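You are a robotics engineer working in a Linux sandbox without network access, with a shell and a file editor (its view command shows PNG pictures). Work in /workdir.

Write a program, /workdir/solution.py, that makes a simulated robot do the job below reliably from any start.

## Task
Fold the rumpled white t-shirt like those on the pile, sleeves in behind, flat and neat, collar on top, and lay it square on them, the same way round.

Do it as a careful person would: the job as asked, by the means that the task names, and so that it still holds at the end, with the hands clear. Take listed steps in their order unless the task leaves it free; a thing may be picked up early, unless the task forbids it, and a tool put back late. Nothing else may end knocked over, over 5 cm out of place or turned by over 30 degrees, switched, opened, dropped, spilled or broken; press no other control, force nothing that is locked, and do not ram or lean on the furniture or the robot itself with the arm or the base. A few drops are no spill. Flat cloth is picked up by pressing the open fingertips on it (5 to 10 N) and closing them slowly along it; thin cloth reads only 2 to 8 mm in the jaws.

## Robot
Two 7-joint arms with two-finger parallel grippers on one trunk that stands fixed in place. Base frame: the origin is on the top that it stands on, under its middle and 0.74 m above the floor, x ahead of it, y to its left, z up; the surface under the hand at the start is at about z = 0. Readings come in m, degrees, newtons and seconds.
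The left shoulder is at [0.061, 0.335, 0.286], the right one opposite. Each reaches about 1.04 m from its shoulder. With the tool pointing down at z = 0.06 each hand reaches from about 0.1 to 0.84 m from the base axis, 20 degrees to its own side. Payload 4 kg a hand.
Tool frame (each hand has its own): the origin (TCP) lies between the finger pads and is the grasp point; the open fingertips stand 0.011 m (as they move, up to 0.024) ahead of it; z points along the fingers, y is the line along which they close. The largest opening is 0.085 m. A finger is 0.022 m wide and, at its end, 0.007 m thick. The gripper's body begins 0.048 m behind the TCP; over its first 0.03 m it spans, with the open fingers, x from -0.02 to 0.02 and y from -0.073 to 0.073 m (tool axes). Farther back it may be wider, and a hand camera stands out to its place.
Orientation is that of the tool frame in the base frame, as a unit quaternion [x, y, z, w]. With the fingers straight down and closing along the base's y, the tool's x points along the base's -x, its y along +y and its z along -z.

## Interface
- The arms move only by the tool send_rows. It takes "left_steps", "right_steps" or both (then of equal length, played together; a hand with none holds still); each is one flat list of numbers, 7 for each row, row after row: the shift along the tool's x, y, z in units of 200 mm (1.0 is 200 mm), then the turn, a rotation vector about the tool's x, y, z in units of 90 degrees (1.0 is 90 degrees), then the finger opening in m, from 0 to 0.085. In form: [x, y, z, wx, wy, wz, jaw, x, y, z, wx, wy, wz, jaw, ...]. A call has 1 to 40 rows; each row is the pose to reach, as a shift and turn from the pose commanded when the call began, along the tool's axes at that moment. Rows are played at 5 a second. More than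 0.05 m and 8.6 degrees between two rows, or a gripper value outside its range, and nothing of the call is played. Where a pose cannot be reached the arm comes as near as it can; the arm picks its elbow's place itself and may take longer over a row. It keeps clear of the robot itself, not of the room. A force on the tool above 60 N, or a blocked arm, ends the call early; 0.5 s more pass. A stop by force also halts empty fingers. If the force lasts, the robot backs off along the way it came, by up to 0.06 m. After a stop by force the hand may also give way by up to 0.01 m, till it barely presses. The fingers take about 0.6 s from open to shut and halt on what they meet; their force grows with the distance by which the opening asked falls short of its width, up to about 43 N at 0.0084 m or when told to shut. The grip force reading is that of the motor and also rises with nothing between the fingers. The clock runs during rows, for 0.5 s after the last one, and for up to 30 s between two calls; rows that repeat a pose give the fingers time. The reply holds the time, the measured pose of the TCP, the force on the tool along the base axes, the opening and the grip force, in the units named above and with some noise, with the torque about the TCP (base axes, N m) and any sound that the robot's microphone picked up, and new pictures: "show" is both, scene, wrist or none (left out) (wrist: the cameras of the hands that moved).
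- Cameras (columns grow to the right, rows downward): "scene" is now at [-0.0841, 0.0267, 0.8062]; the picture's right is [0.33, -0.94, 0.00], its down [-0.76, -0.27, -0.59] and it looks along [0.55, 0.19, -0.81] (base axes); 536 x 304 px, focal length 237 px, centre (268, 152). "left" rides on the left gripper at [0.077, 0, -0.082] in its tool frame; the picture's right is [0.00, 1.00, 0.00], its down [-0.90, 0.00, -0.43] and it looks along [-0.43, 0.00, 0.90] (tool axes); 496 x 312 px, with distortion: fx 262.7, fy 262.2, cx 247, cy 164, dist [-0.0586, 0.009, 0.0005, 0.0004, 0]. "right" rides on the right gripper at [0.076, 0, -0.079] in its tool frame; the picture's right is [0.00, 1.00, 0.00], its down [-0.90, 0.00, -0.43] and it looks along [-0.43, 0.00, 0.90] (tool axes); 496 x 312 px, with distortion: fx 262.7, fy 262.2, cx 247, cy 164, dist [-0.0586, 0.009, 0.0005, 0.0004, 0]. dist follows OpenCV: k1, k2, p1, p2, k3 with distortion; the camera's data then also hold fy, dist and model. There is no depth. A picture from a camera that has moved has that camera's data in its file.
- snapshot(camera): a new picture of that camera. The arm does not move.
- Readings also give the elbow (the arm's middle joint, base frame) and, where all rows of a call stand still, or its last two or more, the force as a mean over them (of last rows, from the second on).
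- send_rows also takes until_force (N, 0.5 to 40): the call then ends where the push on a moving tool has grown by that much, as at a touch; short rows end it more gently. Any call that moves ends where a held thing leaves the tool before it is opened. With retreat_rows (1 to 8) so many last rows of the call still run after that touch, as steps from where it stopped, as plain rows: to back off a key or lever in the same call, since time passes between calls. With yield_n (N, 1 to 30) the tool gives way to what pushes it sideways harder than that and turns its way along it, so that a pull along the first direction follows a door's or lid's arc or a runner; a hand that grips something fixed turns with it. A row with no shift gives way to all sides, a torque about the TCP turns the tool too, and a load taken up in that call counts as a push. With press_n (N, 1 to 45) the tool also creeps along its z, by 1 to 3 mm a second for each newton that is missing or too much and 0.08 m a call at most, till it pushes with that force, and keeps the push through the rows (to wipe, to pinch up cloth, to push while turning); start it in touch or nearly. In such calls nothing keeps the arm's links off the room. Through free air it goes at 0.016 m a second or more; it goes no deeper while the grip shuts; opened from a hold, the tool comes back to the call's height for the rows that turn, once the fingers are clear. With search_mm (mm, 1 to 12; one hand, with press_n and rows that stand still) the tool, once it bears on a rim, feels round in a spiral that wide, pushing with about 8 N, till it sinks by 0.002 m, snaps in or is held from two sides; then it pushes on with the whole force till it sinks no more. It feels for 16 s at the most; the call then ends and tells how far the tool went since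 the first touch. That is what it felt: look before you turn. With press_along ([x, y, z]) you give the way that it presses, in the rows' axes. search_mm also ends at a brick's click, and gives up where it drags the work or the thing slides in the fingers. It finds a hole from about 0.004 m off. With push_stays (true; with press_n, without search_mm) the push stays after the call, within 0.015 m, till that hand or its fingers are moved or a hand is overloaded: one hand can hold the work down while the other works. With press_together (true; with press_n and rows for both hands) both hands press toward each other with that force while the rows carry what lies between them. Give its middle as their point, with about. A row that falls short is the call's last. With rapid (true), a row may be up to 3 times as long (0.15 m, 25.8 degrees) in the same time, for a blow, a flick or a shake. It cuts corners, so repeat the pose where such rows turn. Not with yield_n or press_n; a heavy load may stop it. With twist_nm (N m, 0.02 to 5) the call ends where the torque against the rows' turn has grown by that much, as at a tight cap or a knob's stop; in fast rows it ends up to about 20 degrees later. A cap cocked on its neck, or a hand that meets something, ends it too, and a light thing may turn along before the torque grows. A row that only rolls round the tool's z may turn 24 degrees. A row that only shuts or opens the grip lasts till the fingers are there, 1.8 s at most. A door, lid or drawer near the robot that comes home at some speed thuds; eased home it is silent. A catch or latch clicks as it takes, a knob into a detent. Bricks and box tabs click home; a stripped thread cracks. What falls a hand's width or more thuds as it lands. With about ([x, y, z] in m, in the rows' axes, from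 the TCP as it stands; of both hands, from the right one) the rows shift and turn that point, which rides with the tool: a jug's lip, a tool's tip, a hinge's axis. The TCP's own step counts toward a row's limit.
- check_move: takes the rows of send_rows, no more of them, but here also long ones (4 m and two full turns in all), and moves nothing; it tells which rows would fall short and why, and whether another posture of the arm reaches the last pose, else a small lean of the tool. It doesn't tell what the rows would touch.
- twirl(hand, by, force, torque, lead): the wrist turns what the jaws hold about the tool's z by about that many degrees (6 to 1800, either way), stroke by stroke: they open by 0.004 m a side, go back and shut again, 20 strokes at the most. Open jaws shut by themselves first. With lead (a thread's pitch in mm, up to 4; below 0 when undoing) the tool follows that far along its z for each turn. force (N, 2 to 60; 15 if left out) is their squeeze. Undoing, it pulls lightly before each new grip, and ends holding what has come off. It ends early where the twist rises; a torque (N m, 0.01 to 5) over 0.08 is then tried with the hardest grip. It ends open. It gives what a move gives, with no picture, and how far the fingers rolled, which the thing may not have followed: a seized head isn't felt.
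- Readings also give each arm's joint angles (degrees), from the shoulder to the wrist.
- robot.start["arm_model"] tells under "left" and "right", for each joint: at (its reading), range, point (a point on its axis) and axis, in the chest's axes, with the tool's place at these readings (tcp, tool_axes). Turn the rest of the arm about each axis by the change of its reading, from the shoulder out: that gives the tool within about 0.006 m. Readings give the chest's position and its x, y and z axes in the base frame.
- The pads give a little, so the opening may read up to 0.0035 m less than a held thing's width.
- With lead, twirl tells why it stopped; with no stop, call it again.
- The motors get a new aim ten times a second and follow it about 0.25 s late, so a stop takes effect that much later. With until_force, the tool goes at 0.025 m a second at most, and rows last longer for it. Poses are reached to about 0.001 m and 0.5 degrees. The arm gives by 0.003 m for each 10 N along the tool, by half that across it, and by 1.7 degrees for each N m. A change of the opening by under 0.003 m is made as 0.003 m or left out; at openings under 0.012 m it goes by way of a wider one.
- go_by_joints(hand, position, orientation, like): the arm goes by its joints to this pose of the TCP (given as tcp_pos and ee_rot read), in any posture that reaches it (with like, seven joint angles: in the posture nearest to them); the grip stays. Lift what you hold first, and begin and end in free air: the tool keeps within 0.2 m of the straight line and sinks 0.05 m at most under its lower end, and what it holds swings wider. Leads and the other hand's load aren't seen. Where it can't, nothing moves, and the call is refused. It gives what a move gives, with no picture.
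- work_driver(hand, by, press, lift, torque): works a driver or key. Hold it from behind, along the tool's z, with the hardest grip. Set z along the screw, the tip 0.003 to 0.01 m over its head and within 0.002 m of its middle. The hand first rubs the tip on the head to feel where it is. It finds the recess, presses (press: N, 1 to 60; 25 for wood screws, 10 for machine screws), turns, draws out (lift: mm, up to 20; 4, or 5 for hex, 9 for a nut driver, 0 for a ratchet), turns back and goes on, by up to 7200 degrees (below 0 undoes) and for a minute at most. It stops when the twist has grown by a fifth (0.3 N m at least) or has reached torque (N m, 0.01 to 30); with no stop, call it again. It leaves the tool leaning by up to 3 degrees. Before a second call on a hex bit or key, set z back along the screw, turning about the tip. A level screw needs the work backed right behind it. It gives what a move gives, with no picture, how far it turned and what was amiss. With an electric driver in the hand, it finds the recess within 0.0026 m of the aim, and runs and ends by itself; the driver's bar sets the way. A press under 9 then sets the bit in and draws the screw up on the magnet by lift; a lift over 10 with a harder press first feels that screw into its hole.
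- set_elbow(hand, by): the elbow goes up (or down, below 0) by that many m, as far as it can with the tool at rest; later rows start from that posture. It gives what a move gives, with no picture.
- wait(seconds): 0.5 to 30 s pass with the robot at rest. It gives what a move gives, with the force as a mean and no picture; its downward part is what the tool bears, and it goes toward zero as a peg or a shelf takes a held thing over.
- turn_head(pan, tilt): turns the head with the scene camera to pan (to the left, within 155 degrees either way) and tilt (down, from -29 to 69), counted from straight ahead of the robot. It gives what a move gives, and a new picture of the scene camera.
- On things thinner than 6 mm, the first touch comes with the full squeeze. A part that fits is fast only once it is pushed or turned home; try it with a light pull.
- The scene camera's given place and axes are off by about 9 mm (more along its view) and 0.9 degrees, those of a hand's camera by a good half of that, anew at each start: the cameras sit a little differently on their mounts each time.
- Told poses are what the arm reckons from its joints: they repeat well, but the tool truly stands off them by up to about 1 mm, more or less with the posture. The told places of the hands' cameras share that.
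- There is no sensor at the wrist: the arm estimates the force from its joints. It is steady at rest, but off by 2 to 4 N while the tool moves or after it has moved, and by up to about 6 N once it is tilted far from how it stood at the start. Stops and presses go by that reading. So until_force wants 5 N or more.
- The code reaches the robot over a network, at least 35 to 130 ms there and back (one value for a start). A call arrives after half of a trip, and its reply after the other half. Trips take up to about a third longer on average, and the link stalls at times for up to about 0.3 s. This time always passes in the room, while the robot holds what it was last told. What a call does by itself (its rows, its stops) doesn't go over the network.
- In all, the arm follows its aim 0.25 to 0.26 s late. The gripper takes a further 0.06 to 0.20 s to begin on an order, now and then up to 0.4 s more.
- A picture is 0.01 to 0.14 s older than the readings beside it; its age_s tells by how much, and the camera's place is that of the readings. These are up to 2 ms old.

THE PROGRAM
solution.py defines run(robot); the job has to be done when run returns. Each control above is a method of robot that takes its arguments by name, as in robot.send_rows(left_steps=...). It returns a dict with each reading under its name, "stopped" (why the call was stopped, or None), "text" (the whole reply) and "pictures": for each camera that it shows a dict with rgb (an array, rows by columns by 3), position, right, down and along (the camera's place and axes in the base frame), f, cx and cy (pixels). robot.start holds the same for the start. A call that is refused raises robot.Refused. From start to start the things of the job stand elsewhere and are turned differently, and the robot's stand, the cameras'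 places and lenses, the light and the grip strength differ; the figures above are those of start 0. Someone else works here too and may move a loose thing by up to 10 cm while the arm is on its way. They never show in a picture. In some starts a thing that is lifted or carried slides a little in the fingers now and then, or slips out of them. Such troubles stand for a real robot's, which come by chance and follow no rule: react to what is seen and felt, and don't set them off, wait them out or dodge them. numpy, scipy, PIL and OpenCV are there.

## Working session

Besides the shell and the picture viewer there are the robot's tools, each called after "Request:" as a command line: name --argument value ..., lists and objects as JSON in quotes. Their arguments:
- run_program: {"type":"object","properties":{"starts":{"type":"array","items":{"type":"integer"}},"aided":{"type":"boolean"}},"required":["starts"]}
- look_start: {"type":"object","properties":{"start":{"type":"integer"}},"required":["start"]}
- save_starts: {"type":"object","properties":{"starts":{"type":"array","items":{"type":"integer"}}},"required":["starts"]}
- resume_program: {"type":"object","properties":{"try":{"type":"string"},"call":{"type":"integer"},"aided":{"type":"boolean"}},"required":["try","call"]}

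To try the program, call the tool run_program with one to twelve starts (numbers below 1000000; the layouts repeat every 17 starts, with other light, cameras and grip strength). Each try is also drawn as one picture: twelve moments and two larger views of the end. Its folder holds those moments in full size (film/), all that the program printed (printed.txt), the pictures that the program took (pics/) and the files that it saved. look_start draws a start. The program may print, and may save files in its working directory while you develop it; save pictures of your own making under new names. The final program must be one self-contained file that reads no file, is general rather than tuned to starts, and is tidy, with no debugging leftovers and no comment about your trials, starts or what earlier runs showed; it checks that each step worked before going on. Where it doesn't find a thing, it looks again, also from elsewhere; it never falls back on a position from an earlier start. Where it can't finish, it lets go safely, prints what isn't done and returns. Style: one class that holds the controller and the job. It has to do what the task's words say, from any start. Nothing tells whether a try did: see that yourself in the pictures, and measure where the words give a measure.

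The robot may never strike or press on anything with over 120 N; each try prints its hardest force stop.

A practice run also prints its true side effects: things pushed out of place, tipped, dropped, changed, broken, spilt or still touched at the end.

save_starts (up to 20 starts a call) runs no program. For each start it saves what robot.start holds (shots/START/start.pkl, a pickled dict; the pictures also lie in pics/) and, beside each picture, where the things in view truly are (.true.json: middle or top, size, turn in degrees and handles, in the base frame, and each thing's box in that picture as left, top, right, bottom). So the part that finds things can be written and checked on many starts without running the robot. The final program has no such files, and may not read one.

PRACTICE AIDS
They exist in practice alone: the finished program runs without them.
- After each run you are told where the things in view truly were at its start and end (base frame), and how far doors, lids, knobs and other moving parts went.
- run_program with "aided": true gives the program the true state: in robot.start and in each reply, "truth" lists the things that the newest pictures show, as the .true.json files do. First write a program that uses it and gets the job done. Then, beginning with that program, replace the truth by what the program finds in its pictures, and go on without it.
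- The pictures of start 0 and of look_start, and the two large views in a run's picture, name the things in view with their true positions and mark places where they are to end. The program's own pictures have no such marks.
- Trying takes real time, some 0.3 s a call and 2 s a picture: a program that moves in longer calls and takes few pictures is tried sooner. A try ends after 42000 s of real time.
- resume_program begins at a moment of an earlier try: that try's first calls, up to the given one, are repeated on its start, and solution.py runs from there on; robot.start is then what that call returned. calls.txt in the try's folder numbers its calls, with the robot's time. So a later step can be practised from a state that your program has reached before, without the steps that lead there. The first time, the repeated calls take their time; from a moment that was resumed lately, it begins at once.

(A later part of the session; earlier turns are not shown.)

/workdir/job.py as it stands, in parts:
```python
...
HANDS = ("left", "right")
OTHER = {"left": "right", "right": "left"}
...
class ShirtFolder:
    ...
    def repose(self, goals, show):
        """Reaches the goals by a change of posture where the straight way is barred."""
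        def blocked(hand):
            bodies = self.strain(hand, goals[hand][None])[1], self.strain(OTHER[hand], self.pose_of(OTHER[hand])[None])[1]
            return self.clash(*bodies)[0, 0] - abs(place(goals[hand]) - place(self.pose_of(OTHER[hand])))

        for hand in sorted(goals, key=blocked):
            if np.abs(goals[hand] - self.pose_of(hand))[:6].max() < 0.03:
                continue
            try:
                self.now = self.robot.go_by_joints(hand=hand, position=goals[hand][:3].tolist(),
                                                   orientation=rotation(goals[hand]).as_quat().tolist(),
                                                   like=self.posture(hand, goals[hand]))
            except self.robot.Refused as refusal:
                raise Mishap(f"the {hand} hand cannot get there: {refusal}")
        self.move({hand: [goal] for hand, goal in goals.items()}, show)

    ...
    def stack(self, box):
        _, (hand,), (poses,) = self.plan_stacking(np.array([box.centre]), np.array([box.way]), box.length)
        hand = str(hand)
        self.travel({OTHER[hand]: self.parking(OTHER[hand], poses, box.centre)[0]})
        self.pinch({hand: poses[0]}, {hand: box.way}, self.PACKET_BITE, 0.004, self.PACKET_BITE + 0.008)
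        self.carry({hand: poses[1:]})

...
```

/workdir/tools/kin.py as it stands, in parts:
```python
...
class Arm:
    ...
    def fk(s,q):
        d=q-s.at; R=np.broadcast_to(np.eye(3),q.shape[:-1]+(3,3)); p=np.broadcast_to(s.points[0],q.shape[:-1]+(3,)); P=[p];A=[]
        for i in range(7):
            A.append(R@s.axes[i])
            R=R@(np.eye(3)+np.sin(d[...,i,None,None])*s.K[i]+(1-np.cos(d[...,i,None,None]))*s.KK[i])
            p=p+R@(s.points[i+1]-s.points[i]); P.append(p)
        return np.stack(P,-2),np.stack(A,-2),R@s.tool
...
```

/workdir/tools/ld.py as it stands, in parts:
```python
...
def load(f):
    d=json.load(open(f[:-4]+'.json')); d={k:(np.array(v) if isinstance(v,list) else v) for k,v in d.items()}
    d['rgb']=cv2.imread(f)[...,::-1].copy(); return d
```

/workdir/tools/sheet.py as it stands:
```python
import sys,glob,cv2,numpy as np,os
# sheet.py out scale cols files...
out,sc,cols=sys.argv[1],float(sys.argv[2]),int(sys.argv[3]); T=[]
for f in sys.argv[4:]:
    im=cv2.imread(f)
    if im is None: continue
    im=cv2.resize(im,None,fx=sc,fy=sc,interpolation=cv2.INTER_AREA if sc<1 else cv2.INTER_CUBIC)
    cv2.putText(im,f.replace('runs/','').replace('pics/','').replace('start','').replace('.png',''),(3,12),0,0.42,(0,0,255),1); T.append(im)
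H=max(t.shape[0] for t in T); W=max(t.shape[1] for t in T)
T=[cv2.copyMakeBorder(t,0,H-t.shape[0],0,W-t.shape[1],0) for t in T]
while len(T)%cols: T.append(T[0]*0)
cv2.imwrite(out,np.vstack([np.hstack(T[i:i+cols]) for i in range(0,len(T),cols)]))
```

View /workdir/view/s.png

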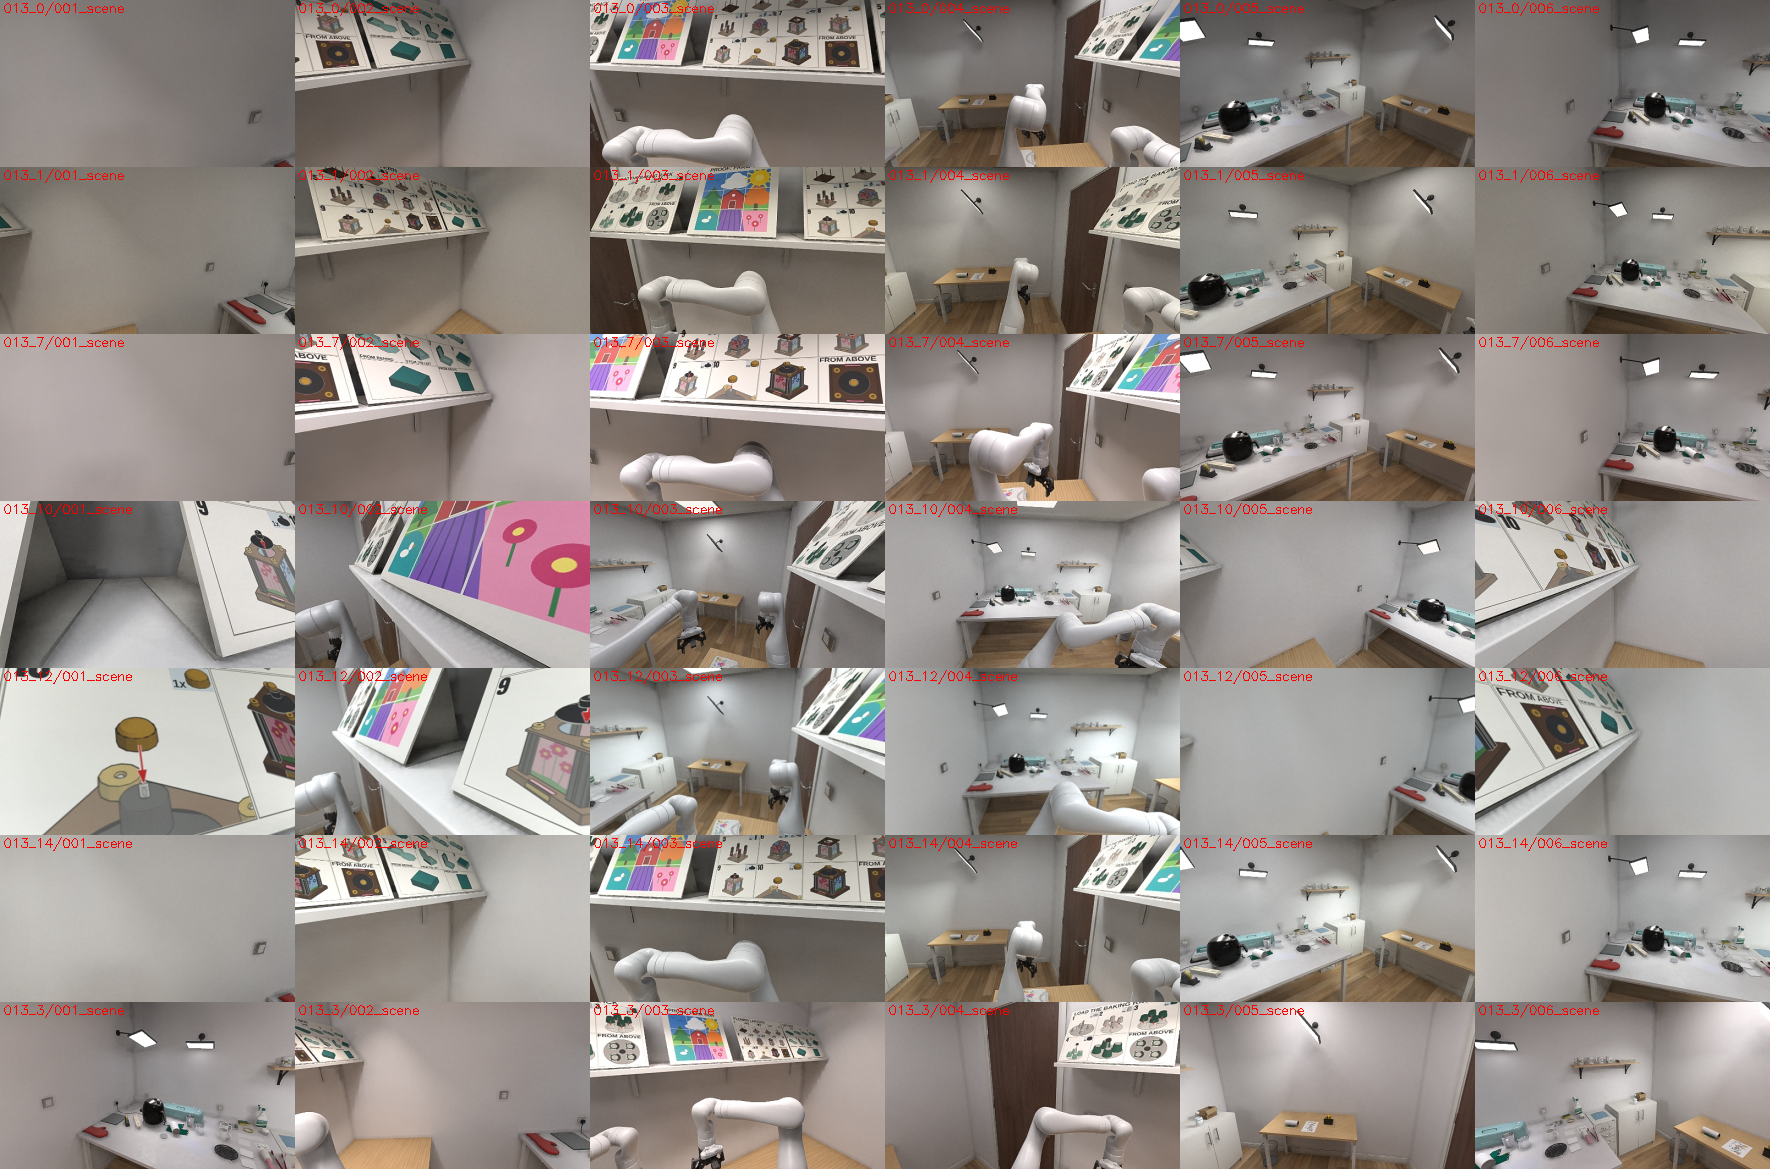

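```bash
cd /workdir && grep -h "^edges" runs/010_start{0,1,3,7,10,12}/log.txt | awk 'NR%2==0' | head -12; python tools/sheet.py view/s.png 1.5 2 runs/013_start0/pics/003_scene.png runs/013_start3/pics/003_scene.png runs/013_start10/pics/001_scene.png runs/013_start10/pics/006_scene.png
```

```text
edges [(46, 1.012, False), (136, 0.273, False), (-135, 0.747, True), (-44, 0.537, True)]
edges [(46, 0.672, False), (136, 0.263, False), (-135, 1.022, True), (-44, 0.537, True)]
edges [(46, 0.697, False), (136, 0.263, False), (-135, 1.022, True), (-44, 0.547, True)]
edges [(2, 0.707, True), (92, 0.398, False), (-179, 0.062, False), (-88, 0.707, False)]
edges [(44, 1.047, False), (134, 0.362, False), (-136, 0.703, True), (-46, 0.438, True)]
edges [(44, 1.047, False), (134, 0.375, False), (-136, 0.703, True), (-46, 0.438, True)]
edges [(45, 0.377, False), (135, 1.062, True), (-135, 0.443, True), (-45, 0.712, False)]
edges [(44, 0.378, False), (134, 0.842, True), (-136, 0.438, True), (-45, 0.899, False)]
```

View /workdir/view/s.png

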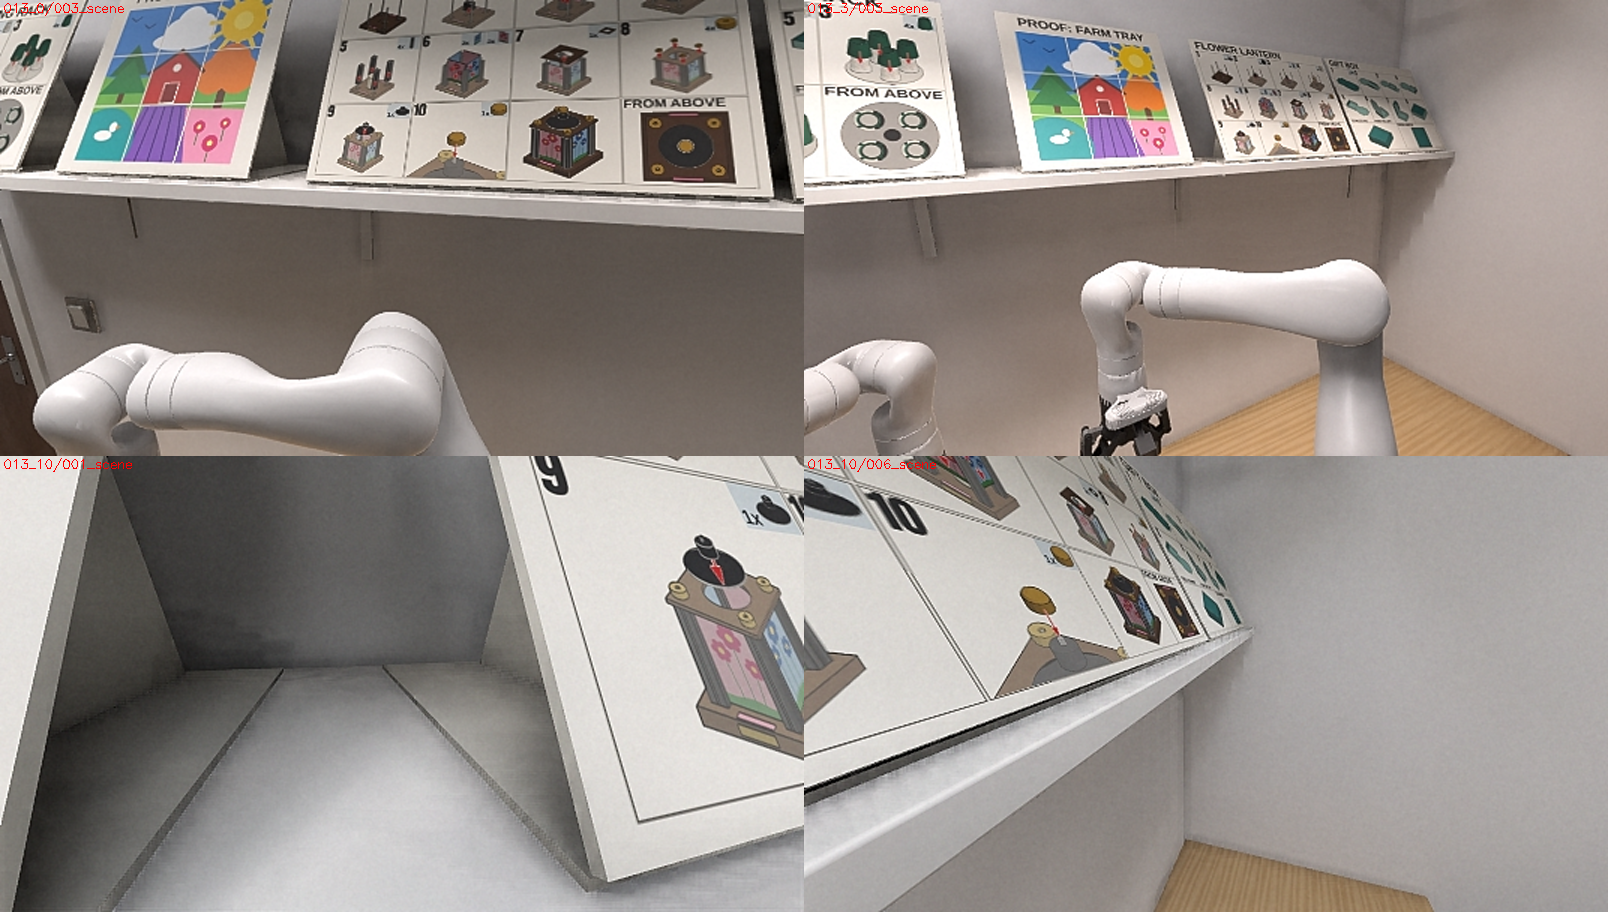

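```bash
cd /workdir && python - <<'E'
import json,numpy as np
def ray(f,u,v,normal,dist):
    c=json.load(open(f)); c=c.get('camera',c)
    d=np.array(c['along'])+np.array(c['right'])*(u/1.5-c['cx'])/c['f']+np.array(c['down'])*(v/1.5-c['cy'])/c['f']
    n=np.array([np.cos(np.radians(normal)),np.sin(np.radians(normal)),0]); p=np.array(c['position'])
    return np.array([dist-p@n,p[2]]),np.array([-d@n,d[2]])
R=[ray('runs/013_start0/pics/003_scene.json',400,212,-44,0.537),ray('runs/013_start3/pics/003_scene.json',200,191,2,0.707),ray('runs/013_start10/pics/006_scene.json',150,390,-135,0.443),ray('runs/013_start10/pics/006_scene.json',250,322,-135,0.443)]
for p,d in R: print(np.round(p,3),'slope',round(d[1]/-d[0],3),[round(p[1]+(x-p[0])/d[0]*d[1],3) for x in (0.15,0.18,0.2,0.22,0.25,0.28)])
# bracket bottom, back edge of the shelf
for f,u,v,n,D in (('runs/013_start0/pics/003_scene.json',366,260,-44,0.537),('runs/013_start10/pics/001_scene.json',330,212,-135,0.443)):
    p,d=ray(f,u,v,n,D); print('at wall',round(p[1]+(0-p[0])/d[0]*d[1],3))
E
cat > tools/col.py <<'E'
import sys,glob,pickle,re; sys.path.insert(0,'/workdir/tools')
from kin import *
ev=[]
for f in sorted(glob.glob('/workdir/runs/013*/col.pkl')):
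    model,chest,log=pickle.load(open(f,'rb')); arms={h:Arm(model[h],np.array(chest)) for h in HANDS}
    for h,q,qo,rows,po,t in log:
        m=re.search(r'\(row (\d+): ([^;]*);',t)
        n,why=(int(m.group(1))-1,m.group(2)) if m else (len(q),'ok')
        P,A,R=arms[h].fk(q); Po,Ao,Ro=arms[OTHER[h]].fk(qo)
        ev.append(SimpleNamespace(h=h,q=q,n=n,why=why,P=P,A=A,R=R,Po=Po,Ao=Ao,Ro=Ro,rows=rows,po=po,t=t))
if __name__=='__main__':
    import collections; print(len(ev),collections.Counter(e.why for e in ev).most_common(12))
    for e in [e for e in ev if 'joint' in e.why][:12]: print(e.why,np.round(np.degrees(e.q[max(e.n-1,0)])),np.round(np.degrees(e.q[e.n])))
    print([e.t for e in ev if e.why=='ok'][0])
E
python tools/col.py
```

```text
[0.549 0.872] slope -0.226 [np.float64(0.782), np.float64(0.789), np.float64(0.794), np.float64(0.798), np.float64(0.805), np.float64(0.812)]
[0.777 0.872] slope -0.143 [np.float64(0.782), np.float64(0.787), np.float64(0.79), np.float64(0.792), np.float64(0.797), np.float64(0.801)]
[0.302 0.872] slope -0.755 [np.float64(0.757), np.float64(0.78), np.float64(0.795), np.float64(0.81), np.float64(0.833), np.float64(0.855)]
[0.302 0.872] slope -0.773 [np.float64(0.755), np.float64(0.778), np.float64(0.793), np.float64(0.809), np.float64(0.832), np.float64(0.855)]
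at wall 0.66
at wall 0.827
3359 [('ok', 2573), ('the arm would meet the other arm', 475), ('joint 4 at its end (1 is at the shoulder)', 85), ('joint 6 at its end (1 is at the shoulder)', 75), ('joint 6, 7 at its end (1 is at the shoulder)', 70), ("the arm would meet the robot's body", 63), ('joint 7 at its end (1 is at the shoulder)', 10), ('joint 4, 6 at its end (1 is at the shoulder)', 5), ('the arm is stretched', 1), ('joint 4, 7 at its end (1 is at the shoulder)', 1), ('joint 4, 6, 7 at its end (1 is at the shoulder)', 1)]
joint 4, 6 at its end (1 is at the shoulder) [ 11.  52. -23.  11.  -5. 112.  52.] [  9.  51. -24.  14.  -5. 111.  57.]
joint 4 at its end (1 is at the shoulder) [ 13.   9. -18. 146. -15.  30.   3.] [ 17.  11. -19. 147. -16.  28.  -3.]
joint 6 at its end (1 is at the shoulder) [ 51.  41.  -7.  37.  18. 115. -26.] [ 51.  44.  -6.  29.  21. 120. -19.]
joint 6 at its end (1 is at the shoulder) [ 37.  40.  -5.  26.  -2. 115. -42.] [ 37.  46.  -5.  12.  -2. 124. -40.]
joint 6, 7 at its end (1 is at the shoulder) [-23. -15. -45. 111. -14.  74. 102.] [-21. -15. -45. 110. -14.  75. 104.]
joint 4 at its end (1 is at the shoulder) [ 41.  11. -19. 146.  54.  25. -45.] [ 43.  12. -18. 147.  60.  24. -48.]
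joint 6 at its end (1 is at the shoulder) [ 15.  45.  -7.  22.   7. 112. -73.] [ 18.  55.  -6.  -3.   8. 126. -71.]
joint 6, 7 at its end (1 is at the shoulder) [ 20.  12. -31. 113.   8.  52.  27.] [ 20.  12. -32. 113.   9.  51.  30.]
joint 4 at its end (1 is at the shoulder) [ -6.   8. -31. 146.  -4.  25. -34.] [ -1.   7. -33. 148.  -2.  24. -38.]
joint 4 at its end (1 is at the shoulder) [  9.  26.  -1. 144.   2.  -1. -40.] [ 19.  28.   6. 148.   1.  -7. -41.]
joint 4 at its end (1 is at the shoulder) [ 14.  17. -44. 145.  -6.  21.  56.] [ 17.  18. -44. 147.  -5.  17.  56.]
joint 4, 6 at its end (1 is at the shoulder) [ 20.  59.   9.   7.  -8. 116. -92.] [ 21.  60.   9.   5.  -9. 115. -97.]
every row is in reach
```

```bash
cd /workdir && cat > tools/col2.py <<'E'
from col import *
np.set_printoptions(precision=3,suppress=True,linewidth=170)
def balls(P,A,R,th):
    S,E,W,T=P[...,1,:],P[...,3,:],P[...,5,:],P[...,7,:]; x,y,z=R[...,0],R[...,1],R[...,2]
    r=th[:14]; o=th[14:]
    c=[S+0.35*(E-S),S+0.68*(E-S)+o[0]*A[...,3,:],E+o[1]*A[...,3,:],E-o[2]*A[...,3,:],E+0.33*(W-E)+o[3]*A[...,3,:],E+0.66*(W-E)+o[4]*A[...,3,:],W+o[5]*A[...,5,:],W-o[6]*A[...,5,:],
       T-0.22*z,T-0.14*z,T-o[7]*z+o[8]*y,T-o[7]*z-o[8]*y,T-0.005*z,T+o[9]*x-o[10]*z]
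    return np.stack(c,-2),r
E2=[e for e in ev if e.why in('ok','the arm would meet the other arm') and e.n>0]
th0=np.array([.055,.055,.05,.05,.05,.045,.045,.045,.045,.045,.035,.035,.03,.035, 0,0.03,0.03,0,0,0.025,0.025,0.06,0.03,0.07,0.11])
def gap(P,A,R,Po,Ao,Ro,th):
    a,r=balls(P,A,R,th); b,_=balls(Po,Ao,Ro,th)
    g=np.linalg.norm(a[...,:,None,:]-b[...,None,:,:],axis=-1)-r[:,None]-r
    return g.reshape(*g.shape[:-2],-1)
free=[];hit=[]
for e in E2:
    g=gap(e.P,e.A,e.R,e.Po,e.Ao,e.Ro,th0).min(-1); i=g[:e.n].argmin()
    if g[i]<0.08: free.append((e.P[i],e.A[i],e.R[i],e.Po,e.Ao,e.Ro,[e.rows[i,6],e.po[6]]))
    if e.why!='ok': hit.append((e.P[e.n],e.A[e.n],e.R[e.n],e.Po,e.Ao,e.Ro,[e.rows[e.n,6],e.po[6]]))
F,H=([np.array(x) for x in zip(*l)] for l in (free,hit))
def rep(th):
    f,h=gap(*F[:6],th).min(-1),gap(*H[:6],th).min(-1); print('free',len(f),np.percentile(f,[0,1,5,25]),'hit',np.percentile(h,[50,75,95,99,100]))
rep(th0)
def res(th):
    f,h=gap(*F[:6],th).min(-1),gap(*H[:6],th).min(-1); return np.r_[np.minimum(f,0),2*np.maximum(h,0),0.15*(th-th0)]
th=optimize.least_squares(res,th0,loss='soft_l1',f_scale=0.01).x; rep(th); print(th[:14]);print(th[14:])
g=gap(*H[:6],th); k=g.argmin(-1); import collections; print(collections.Counter(tuple(sorted((int(i//14),int(i%14)))) for i in k).most_common(20))
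print('worst',[(round(g[i].min(),3),divmod(int(k[i]),14)) for i in np.argsort(-g.min(-1))[:10]])
B=[e for e in ev if 'body' in e.why]
for e in B[:40:2]:
    c,r=balls(e.P[e.n],e.A[e.n],e.R[e.n],th); d=np.linalg.norm(c[:,None]-STAND[:,:3],axis=-1)-r[:,None]-STAND[:,3]; d[:6]=9; i,j=np.unravel_index(d.argmin(),d.shape); print(e.h,e.P[e.n,7],round(d.min(),3),i,STAND[j],np.degrees(e.q[e.n]).round())
E
cd tools && python col2.py
```

```text
free 1091 [-0.08  -0.062 -0.04  -0.014] hit [-0.022 -0.01   0.025  0.074  0.163]
free 1091 [-0.067 -0.041 -0.02  -0.001] hit [-0.009  0.     0.02   0.046  0.192]
[ 0.088  0.036 -0.022 -0.007  0.059  0.013  0.029  0.044  0.048  0.041 -0.014 -0.007  0.031  0.017]
[0.028 0.035 0.083 0.001 0.038 0.03  0.012 0.055 0.087 0.075 0.113]
[((7, 8), 50), ((8, 13), 26), ((0, 8), 26), ((4, 7), 24), ((7, 13), 23), ((7, 7), 23), ((7, 9), 23), ((0, 13), 22), ((8, 9), 20), ((6, 7), 19), ((8, 11), 17), ((8, 8), 15), ((6, 8), 15), ((9, 13), 14), ((8, 12), 13), ((4, 6), 12), ((4, 8), 11), ((0, 7), 10), ((9, 9), 9), ((0, 9), 9)]
worst [(np.float64(0.192), (13, 13)), (np.float64(0.072), (4, 8)), (np.float64(0.068), (8, 0)), (np.float64(0.059), (8, 0)), (np.float64(0.055), (8, 0)), (np.float64(0.043), (11, 9)), (np.float64(0.039), (8, 0)), (np.float64(0.038), (8, 0)), (np.float64(0.033), (7, 0)), (np.float64(0.028), (6, 12))]
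right [0.053 0.033 0.092] -0.021 12 [0.015 0.    0.09  0.04 ] [ 68.  32. -32. 116.  24.  41. -14.]
right [0.06  0.043 0.197] 0.041 7 [-0.16  0.    0.5   0.04] [ 104.   12.   -7.  123.   40.   44. -122.]
right [0.033 0.002 0.18 ] 0.025 12 [0.015 0.    0.09  0.04 ] [ 41.  22. -42. 119. -12.  47.  -6.]
right [ 0.04  -0.083  0.111] 0.02 12 [0.015 0.    0.09  0.04 ] [101.  14. -11. 140.  32.  29. -37.]
right [ 0.087 -0.015  0.071] 0.004 12 [0.015 0.    0.09  0.04 ] [ 81.  26.  -4. 129.   2.  25.  73.]
right [0.011 0.14  0.36 ] 0.091 6 [-0.1  0.   0.8  0.1] [ 70.  32. -48.  63.  21.  97. -35.]
right [0.184 0.101 0.176] 0.103 11 [0.015 0.    0.09  0.04 ] [ 69.  18. -18. 122.  49.  28.  -4.]
left [0.022 0.092 0.094] 0.021 12 [0.015 0.    0.09  0.04 ] [ 70.  19. -20. 138.  -7.  27.  57.]
right [ 0.113 -0.118  0.304] 0.125 11 [ 0.06 -0.33  0.28  0.05] [ 54.  -7. -18. 114.  -2.  78.  76.]
right [0.182 0.018 0.295] 0.18 6 [-0.1  0.   0.8  0.1] [ 52.  18. -34.  92.  16.  82.  61.]
right [0.096 0.098 0.403] 0.08 6 [-0.1  0.   0.8  0.1] [ 54.  23. -51.  68.  18.  97.  98.]
left [0.071 0.07  0.077] -0.001 10 [0.015 0.    0.09  0.04 ] [ 82.  33. -12. 119.  10.  50. -71.]
right [0.092 0.147 0.326] 0.112 12 [0.06 0.33 0.28 0.05] [ 59.  23. -43.  81.  20.  76.  45.]
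right [ 0.053 -0.012  0.088] -0.031 12 [0.015 0.    0.09  0.04 ] [107.  21.  19. 135. -19.  18. -49.]
right [0.028 0.077 0.034] 0.022 12 [0.015 0.    0.09  0.04 ] [  68.   44.  -39.  116.   50.   34. -108.]
right [0.185 0.015 0.378] 0.149 6 [-0.1  0.   0.8  0.1] [ 21.   6. -51.  90.   3.  80.  31.]
left [ 0.157 -0.171  0.067] 0.077 13 [ 0.06 -0.33  0.2   0.05] [ 56.  51. -42.  90.  41.  56.  54.]
right [0.159 0.007 0.33 ] 0.176 6 [-0.1  0.   0.8  0.1] [ 46.  20. -40.  85.  11.  93.  38.]
left [0.04  0.028 0.139] -0.006 12 [0.015 0.    0.09  0.04 ] [ 75.   9. -30. 141.  43.  20. -78.]
right [ 0.06  -0.     0.219] 0.031 6 [-0.16  0.    0.5   0.04] [ 68.  19. -49. 113.  34.  68.  -2.]
```

```bash
cd /workdir && cat > tools/col3.py <<'E'
from col import *
from scipy.spatial import cKDTree
np.set_printoptions(precision=3,suppress=True,linewidth=170)
def skel(P,R):
    S,E,W,T=P[...,1,:],P[...,3,:],P[...,5,:],P[...,7,:]
    return np.stack([S+s*(E-S) for s in (.25,.5,.75,1)]+[E+s*(W-E) for s in (.25,.5,.75,1)]+[W+s*(T-W) for s in (.2,.4,.6,.8,1)],-2)
for h in HANDS:
    free=np.concatenate([skel(e.P[:e.n],e.R[:e.n]) for e in ev if e.h==h and e.n>0 and ('ok' in e.why or 'meet' in e.why)])
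    B=[e for e in ev if 'body' in e.why and e.h==h]; hit=np.array([skel(e.P[e.n],e.R[e.n]) for e in B])
    G=np.stack(np.meshgrid(np.arange(-0.3,0.3,0.02),np.arange(-0.45,0.45,0.02),np.arange(0,1.0,0.02)),-1).reshape(-1,3)
    df=cKDTree(free.reshape(-1,3)[::3]).query(G)[0]
    dh=np.array([cKDTree(x).query(G)[0] for x in hit]); ex=dh<df+0.004
    left=np.ones(len(B),bool); print(h,len(B))
    for _ in range(5):
        sc=ex[left].sum(0)-df; i=sc.argmax(); print('  ',G[i],round(df[i],3),ex[left,i].sum()); left&=~ex[:,i]
    for e,l in zip(B,left):
        if l: print('   unexplained',e.n,e.P[e.n,7],np.degrees(e.q[e.n]).round(),'other',e.Po[7],e.t[e.t.find('(row'):][:110])
E
cd tools && python col3.py
```

```text
left 22
   [0.06 0.33 0.28] 0.107 22
   [ 0.02 -0.01  0.6 ] 0.0 0
   [ 0.02 -0.01  0.6 ] 0.0 0
   [ 0.02 -0.01  0.6 ] 0.0 0
   [ 0.02 -0.01  0.6 ] 0.0 0
right 41
   [ 0.06 -0.33  0.3 ] 0.091 39
   [ 0.08 -0.27  0.34] 0.022 2
   [ 0.16 -0.05  0.64] 0.0 0
   [ 0.16 -0.05  0.64] 0.0 0
   [ 0.16 -0.05  0.64] 0.0 0
```

```bash
cd /workdir/tools && sed -i 's/ex=dh<df+0.004/ex=(dh<df+0.004)\&(df>0.03)\&(np.abs(np.linalg.norm(G-[0.06,BASE[h].imag,0.286],axis=1))>0.15)\&((hit[:,None,:,:]*0+1)[:,0,0,:1]>0)/; s/ex=(dh<df+0.004)/ex=(dh<df+0.002)/' col3.py && python col3.py 2>&1 | cut -c1-220 | head -50
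```

```text
left 22
   [0.04 0.01 0.2 ] 0.04 5
   [0.1  0.25 0.44] 0.032 3
   [ 0.08 -0.21  0.2 ] 0.034 2
   [0.02 0.37 0.56] 0.036 2
   [-0.04  0.01  0.48] 0.045 2
   unexplained 38 [0.157 0.189 0.364] [ 22. -32. -14. 117.  -9.  82.  51.] other [0.342 0.091 0.29 ] (row 39: the arm would meet the robot's body; short by 0.002 m and 74.0 degrees; another posture of the arm re
   unexplained 33 [0.022 0.092 0.094] [ 70.  19. -20. 138.  -7.  27.  57.] other [ 0.669 -0.403  0.339] (row 34: the arm would meet the robot's body; short by 0.011 m and 0.0 degrees; no clear posture reaches the l
   unexplained 39 [ 0.157 -0.171  0.067] [ 56.  51. -42.  90.  41.  56.  54.] other [ 0.656 -0.464  0.387] (row 40: the arm would meet the robot's body; short by 0.002 m and 75.0 degrees; another posture of the arm re
   unexplained 38 [0.215 0.293 0.296] [ 38. -28.  14. 127.   6.  73. -38.] other [ 0.612 -0.174  0.184] (row 39: the arm would meet the robot's body; short by 0.002 m and 95.0 degrees; another posture of the arm re
   unexplained 32 [ 0.052 -0.084  0.039] [ 71.  42. -30. 110.  34.  38.  49.] other [ 0.482 -0.054  0.398] (row 33: the arm would meet the robot's body; short by 0.016 m and 3.0 degrees; no clear posture reaches the l
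   unexplained 36 [0.156 0.043 0.277] [ 28.   5. -46. 109.   4.  69.  73.] other [ 0.433 -0.222  0.25 ] (row 37: the arm would meet the robot's body; short by 0.002 m and 45.0 degrees; another posture of the arm re
   unexplained 37 [ 0.11  -0.034  0.172] [ 53.  24. -42. 111.  23.  54.  45.] other [ 0.441 -0.377  0.339] (row 38: the arm would meet the robot's body; short by 0.001 m and 62.0 degrees; another posture of the arm re
   unexplained 39 [ 0.059 -0.169  0.187] [ 72.  33. -39.  95.  39.  58. -29.] other [ 0.548 -0.421  0.25 ] (row 40: the arm would meet the robot's body; short by 0.006 m and 140.0 degrees; another posture of the arm r
right 41
   [-0.04  0.01  0.08] 0.098 9
   [ 0.1  -0.29  0.44] 0.046 6
   [ 0.1  -0.27  0.42] 0.047 6
   [0.04 0.01 0.24] 0.031 4
   [ 0.06 -0.35  0.44] 0.05 4
   unexplained 34 [0.097 0.044 0.051] [121.  35.  37. 139.  50. -11. -19.] other [0.437 0.356 0.245] (row 35: the arm would meet the robot's body; short by 0.003 m and 2.0 degrees; no clear posture reaches the l
   unexplained 17 [ 0.04  -0.083  0.111] [101.  14. -11. 140.  32.  29. -37.] other [0.522 0.313 0.309] (row 18: the arm would meet the robot's body; short by 0.009 m and 0.0 degrees; no clear posture reaches the l
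   unexplained 10 [ 0.087 -0.015  0.071] [ 81.  26.  -4. 129.   2.  25.  73.] other [0.432 0.305 0.334] (row 11: the arm would meet the robot's body; short by 0.005 m and 0.0 degrees; no clear posture reaches the l
   unexplained 36 [0.184 0.101 0.176] [ 69.  18. -18. 122.  49.  28.  -4.] other [0.657 0.153 0.267] (row 37: the arm would meet the robot's body; short by 0.001 m and 72.0 degrees; another posture of the arm re
   unexplained 38 [0.301 0.099 0.289] [ 29.  26. -49.  87.  26.  67.  20.] other [0.507 0.132 0.169] (row 39: the arm would meet the robot's body; short by 0.003 m and 99.0 degrees; another posture of the arm re
   unexplained 39 [0.185 0.015 0.378] [ 21.   6. -51.  90.   3.  80.  31.] other [0.507 0.132 0.169] (row 40: the arm would meet the robot's body; short by 0.003 m and 96.0 degrees; another posture of the arm re
   unexplained 36 [ 0.286 -0.031  0.167] [ 16.  14. -37. 127.   9.  24.  44.] other [0.507 0.132 0.169] (row 37: the arm would meet the robot's body; short by 0.002 m and 58.0 degrees; another posture of the arm re
   unexplained 38 [0.1   0.191 0.065] [ 72.  54. -36.  81.  42.  67. -32.] other [0.458 0.408 0.418] (row 39: the arm would meet the robot's body; short by 0.017 m and 5.0 degrees; no clear posture reaches the l
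   unexplained 39 [ 0.256 -0.047  0.198] [ 46.  31. -26.  95.  19.  82.  78.] other [0.577 0.408 0.249] (row 40: the arm would meet the robot's body; short by 0.001 m and 59.0 degrees; another posture of the arm re
   unexplained 24 [0.049 0.075 0.303] [-18. -29. -98.  99.  -8.  64. -15.] other [0.592 0.037 0.256] (row 25: the arm would meet the robot's body; short by 0.019 m and 3.0 degrees; no clear posture reaches the l
   unexplained 39 [0.048 0.207 0.24 ] [ 70.  39. -41.  72.  27.  77.  59.] other [0.627 0.419 0.291] (row 40: the arm would meet the robot's body; short by 0.003 m and 102.0 degrees; no clear posture reaches the
   unexplained 37 [ 0.227 -0.012  0.266] [  9.  16. -55. 104.   3.  64.  15.] other [0.556 0.122 0.324] (row 38: the arm would meet the robot's body; short by 0.003 m and 103.0 degrees; another posture of the arm r
```

```bash
cd /workdir/tools && python - <<'E'
s=open('col.py').read()
s=s.replace("        P,A,R=arms[h].fk(q)","        d=re.search(r'and ([\\d.]+) degrees',t)\n        if d and float(d.group(1))>12: why='ok'; q=q[:n]; rows=rows[:n]\n        if not len(q): continue\n        P,A,R=arms[h].fk(q)")
open('col.py','w').write(s)
E
python col2.py 2>&1 | cut -c1-250 | head -6; python - <<'E'
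from col import *
np.set_printoptions(precision=3,suppress=True,linewidth=200)
import io,contextlib
with contextlib.redirect_stdout(io.StringIO()): import col2
th=col2.th0
for e in [e for e in ev if 'body' in e.why]:
    c,r=col2.balls(e.P[e.n],e.A[e.n],e.R[e.n],th); d=np.linalg.norm(c[:,None]-STAND[:,:3],axis=-1)-r[:,None]-STAND[:,3]; d[:4]=9; i,j=np.unravel_index(d.argmin(),d.shape); print(e.h[0],e.P[e.n,7],'wrist',e.P[e.n,5],round(d.min(),3),i,STAND[j])
E
```

```text
free 1111 [-0.08  -0.062 -0.04  -0.013] hit [-0.022 -0.01   0.021  0.074  0.163]
free 1111 [-0.065 -0.039 -0.019  0.   ] hit [-0.009 -0.     0.017  0.039  0.192]
[ 0.088  0.025 -0.013 -0.009  0.058  0.013  0.035  0.045  0.048  0.041 -0.009 -0.007  0.026  0.022]
[0.036 0.024 0.084 0.002 0.037 0.02  0.01  0.052 0.081 0.068 0.11 ]
[((7, 8), 48), ((7, 9), 26), ((7, 13), 25), ((0, 8), 25), ((8, 13), 24), ((7, 7), 24), ((6, 7), 24), ((0, 13), 23), ((4, 7), 23), ((9, 13), 18), ((8, 11), 17), ((6, 8), 17), ((8, 9), 15), ((4, 6), 13), ((8, 8), 11), ((9, 9), 10), ((0, 7), 10), ((0, 9
worst [(np.float64(0.192), (13, 13)), (np.float64(0.068), (8, 0)), (np.float64(0.059), (8, 0)), (np.float64(0.055), (8, 0)), (np.float64(0.04), (8, 0)), (np.float64(0.039), (8, 0)), (np.float64(0.032), (6, 9)), (np.float64(0.03), (7, 0)), (np.float64
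r [0.053 0.033 0.092] wrist [0.055 0.048 0.401] -0.02 12 [0.015 0.    0.09  0.04 ]
r [0.097 0.044 0.051] wrist [ 0.04  -0.056  0.339] -0.027 11 [0.015 0.    0.09  0.04 ]
r [0.06  0.043 0.197] wrist [-0.048 -0.041  0.474] 0.035 6 [-0.16  0.    0.5   0.04]
r [0.033 0.002 0.18 ] wrist [ 0.155 -0.008  0.464] 0.026 12 [0.015 0.    0.09  0.04 ]
r [ 0.04  -0.083  0.111] wrist [-0.022 -0.111  0.413] 0.021 12 [0.015 0.    0.09  0.04 ]
r [ 0.087 -0.015  0.071] wrist [ 0.093 -0.017  0.381] 0.005 12 [0.015 0.    0.09  0.04 ]
l [ 0.005 -0.232  0.05 ] wrist [ 0.109 -0.218  0.341] 0.0 13 [ 0.06 -0.33  0.12  0.05]
l [0.022 0.092 0.094] wrist [0.074 0.074 0.398] 0.02 11 [0.015 0.    0.09  0.04 ]
l [0.016 0.013 0.18 ] wrist [0.028 0.089 0.48 ] 0.026 12 [0.015 0.    0.09  0.04 ]
l [ 0.14  -0.26   0.096] wrist [ 0.068 -0.146  0.375] 0.01 11 [ 0.06 -0.33  0.12  0.05]
l [0.071 0.07  0.077] wrist [ 0.058 -0.042  0.365] -0.019 10 [0.015 0.    0.09  0.04 ]
r [ 0.037 -0.05   0.062] wrist [ 0.004 -0.069  0.369] -0.033 11 [0.015 0.    0.09  0.04 ]
r [ 0.053 -0.012  0.088] wrist [ 0.049 -0.052  0.395] -0.03 12 [0.015 0.    0.09  0.04 ]
l [0.076 0.089 0.223] wrist [-0.052  0.034  0.499] 0.006 7 [-0.16  0.    0.5   0.04]
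r [0.028 0.077 0.034] wrist [0.032 0.059 0.342] -0.018 10 [0.015 0.    0.09  0.04 ]
r [ 0.055 -0.021  0.082] wrist [0.121 0.027 0.38 ] -0.024 12 [0.015 0.    0.09  0.04 ]
l [0.04  0.028 0.139] wrist [0.015 0.121 0.433] -0.004 12 [0.015 0.    0.09  0.04 ]
r [ 0.06  -0.     0.219] wrist [-0.042 -0.002  0.512] 0.018 6 [-0.16  0.    0.5   0.04]
r [0.1   0.191 0.065] wrist [0.043 0.225 0.367] -0.014 13 [0.06 0.33 0.2  0.05]
r [0.03  0.008 0.117] wrist [0.111 0.011 0.415] -0.034 12 [0.015 0.    0.09  0.04 ]
r [0.054 0.01  0.092] wrist [ 0.032 -0.026  0.399] -0.03 12 [0.015 0.    0.09  0.04 ]
l [0.097 0.053 0.17 ] wrist [0.    0.012 0.461] 0.058 12 [0.015 0.    0.09  0.04 ]
l [ 0.036 -0.024  0.106] wrist [ 0.041 -0.066  0.413] -0.031 12 [0.015 0.    0.09  0.04 ]
l [ 0.052 -0.084  0.039] wrist [ 0.049 -0.091  0.348] -0.01 10 [0.015 0.    0.09  0.04 ]
r [0.049 0.075 0.303] wrist [-0.069  0.022  0.584] -0.012 6 [-0.16  0.    0.58  0.04]
r [0.036 0.014 0.142] wrist [0.001 0.014 0.449] -0.008 12 [0.015 0.    0.09  0.04 ]
l [0.023 0.038 0.152] wrist [-0.01   0.027  0.459] 0.007 12 [0.015 0.    0.09  0.04 ]
l [ 0.047 -0.032  0.07 ] wrist [ 0.053 -0.024  0.379] -0.029 11 [0.015 0.    0.09  0.04 ]
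r [ 0.064 -0.008  0.069] wrist [ 0.023 -0.007  0.376] -0.028 11 [0.015 0.    0.09  0.04 ]
r [0.03  0.054 0.207] wrist [ 0.044 -0.077  0.487] 0.063 12 [0.015 0.    0.09  0.04 ]
r [ 0.043 -0.043  0.083] wrist [0.117 0.055 0.367] -0.024 11 [0.015 0.    0.09  0.04 ]
```

```bash
cd /workdir && python - <<'E'
import re,glob,numpy as np
import matplotlib; matplotlib.use('Agg'); import matplotlib.pyplot as plt
D=[]
for f in glob.glob('runs/011_*/log.txt'):
    q={};p={};t=0;cur=None
    for l in open(f):
        m=re.match(r'\[\d+\] t=([\d.]+) real=\d+ (\S+)',l)
        if m: dt=float(m.group(1))-t; t=float(m.group(1)); cur=m.group(2) if 'STOP' not in l else None; first=prev!='go_by_joints' if 'prev' in dir() else True; prev=m.group(2); continue
        m=re.match(r'\s+([lr]) (\[.*?\]) .* q(\[.*?\])',l)
        if m:
            h=m.group(1); n=np.array(eval(m.group(3))); pp=np.array(eval(m.group(2)))
            if cur=='go_by_joints' and h in q and not first: D.append((np.abs(n-q[h])[:4].max(),np.abs(n-q[h])[4:].max(),np.linalg.norm(pp-p[h]),dt))
            q[h]=n;p[h]=pp
D=np.array(D); fig,a=plt.subplots(1,3,figsize=(15,5))
for i,x in enumerate((np.maximum(D[:,0],D[:,1]),D[:,0],D[:,2])): a[i].scatter(x,D[:,3],c=D[:,1],s=12)
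plt.savefig('view/s.png',dpi=70)
E
```

```text
Traceback (most recent call last):
  File "<stdin>", line 2, in <module>
ModuleNotFoundError: No module named 'matplotlib'
```

View /workdir/view/s.png

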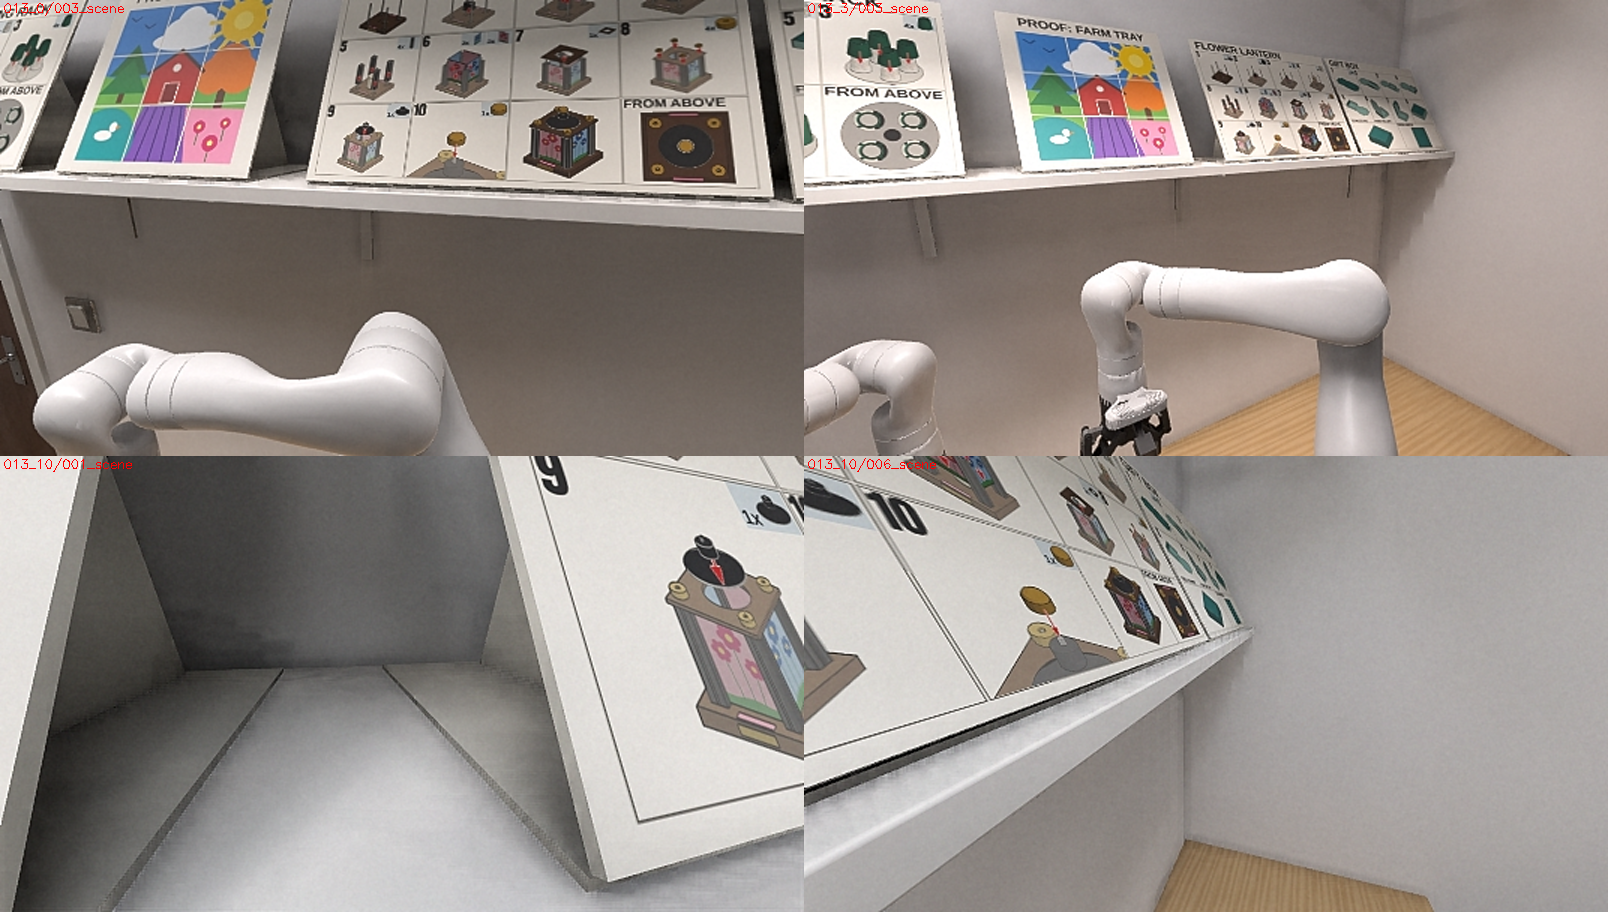

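```bash
cd /workdir && python - <<'E'
import re,glob,numpy as np
D=[]
for f in glob.glob('runs/011_*/log.txt'):
    q={};p={};t=0;cur=None;prev=''
    for l in open(f):
        m=re.match(r'\[\d+\] t=([\d.]+) real=\d+ (\S+)',l)
        if m: dt=float(m.group(1))-t; t=float(m.group(1)); cur=m.group(2) if 'STOP' not in l else None; first=prev!='go_by_joints'; prev=m.group(2); continue
        m=re.match(r'\s+([lr]) (\[.*?\]) .* q(\[.*?\])',l)
        if m:
            h=m.group(1); n=np.array(eval(m.group(3))); pp=np.array(eval(m.group(2)))
            if cur=='go_by_joints' and h in q and not first: D.append((np.abs(n-q[h]).max(),np.linalg.norm(pp-p[h]),dt))
            q[h]=n;p[h]=pp
D=np.array(D); print(len(D)); c=np.polyfit(D[:,0],D[:,2],1); print(c); r=D[:,2]-np.polyval(c,D[:,0]); print(np.percentile(r,[0,5,25,50,75,95,100]).round(2))
for d in D[np.argsort(D[:,0])][::6]: print(d.round(2),end=' ')
print([d.round(2).tolist() for d in D[r>0.8]])
E
```

```text
103
[0.04647056 0.9670204 ]
[-0.56 -0.39 -0.16 -0.    0.11  0.47  1.62]
[16.    0.17  1.6 ] [19.    0.09  1.7 ] [32.   0.3  2.5] [35.    0.27  2.3 ] [39.    0.38  2.7 ] [39.    0.19  2.5 ] [40.    0.22  2.7 ] [45.   0.3  2.8] [48.    0.37  3.2 ] [57.    0.53  3.4 ] [63.   0.3  4. ] [70.    0.44  4.3 ] [73.    0.43  4.5 ] [80.    0.43  6.3 ] [86.    0.37  5.1 ] [92.    0.29  5.5 ] [107.    0.3   6.2] [157.     0.94   7.7 ] [[28.0, 0.28, 3.1], [80.0, 0.43, 6.3], [67.0, 0.48, 5.1]]
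```

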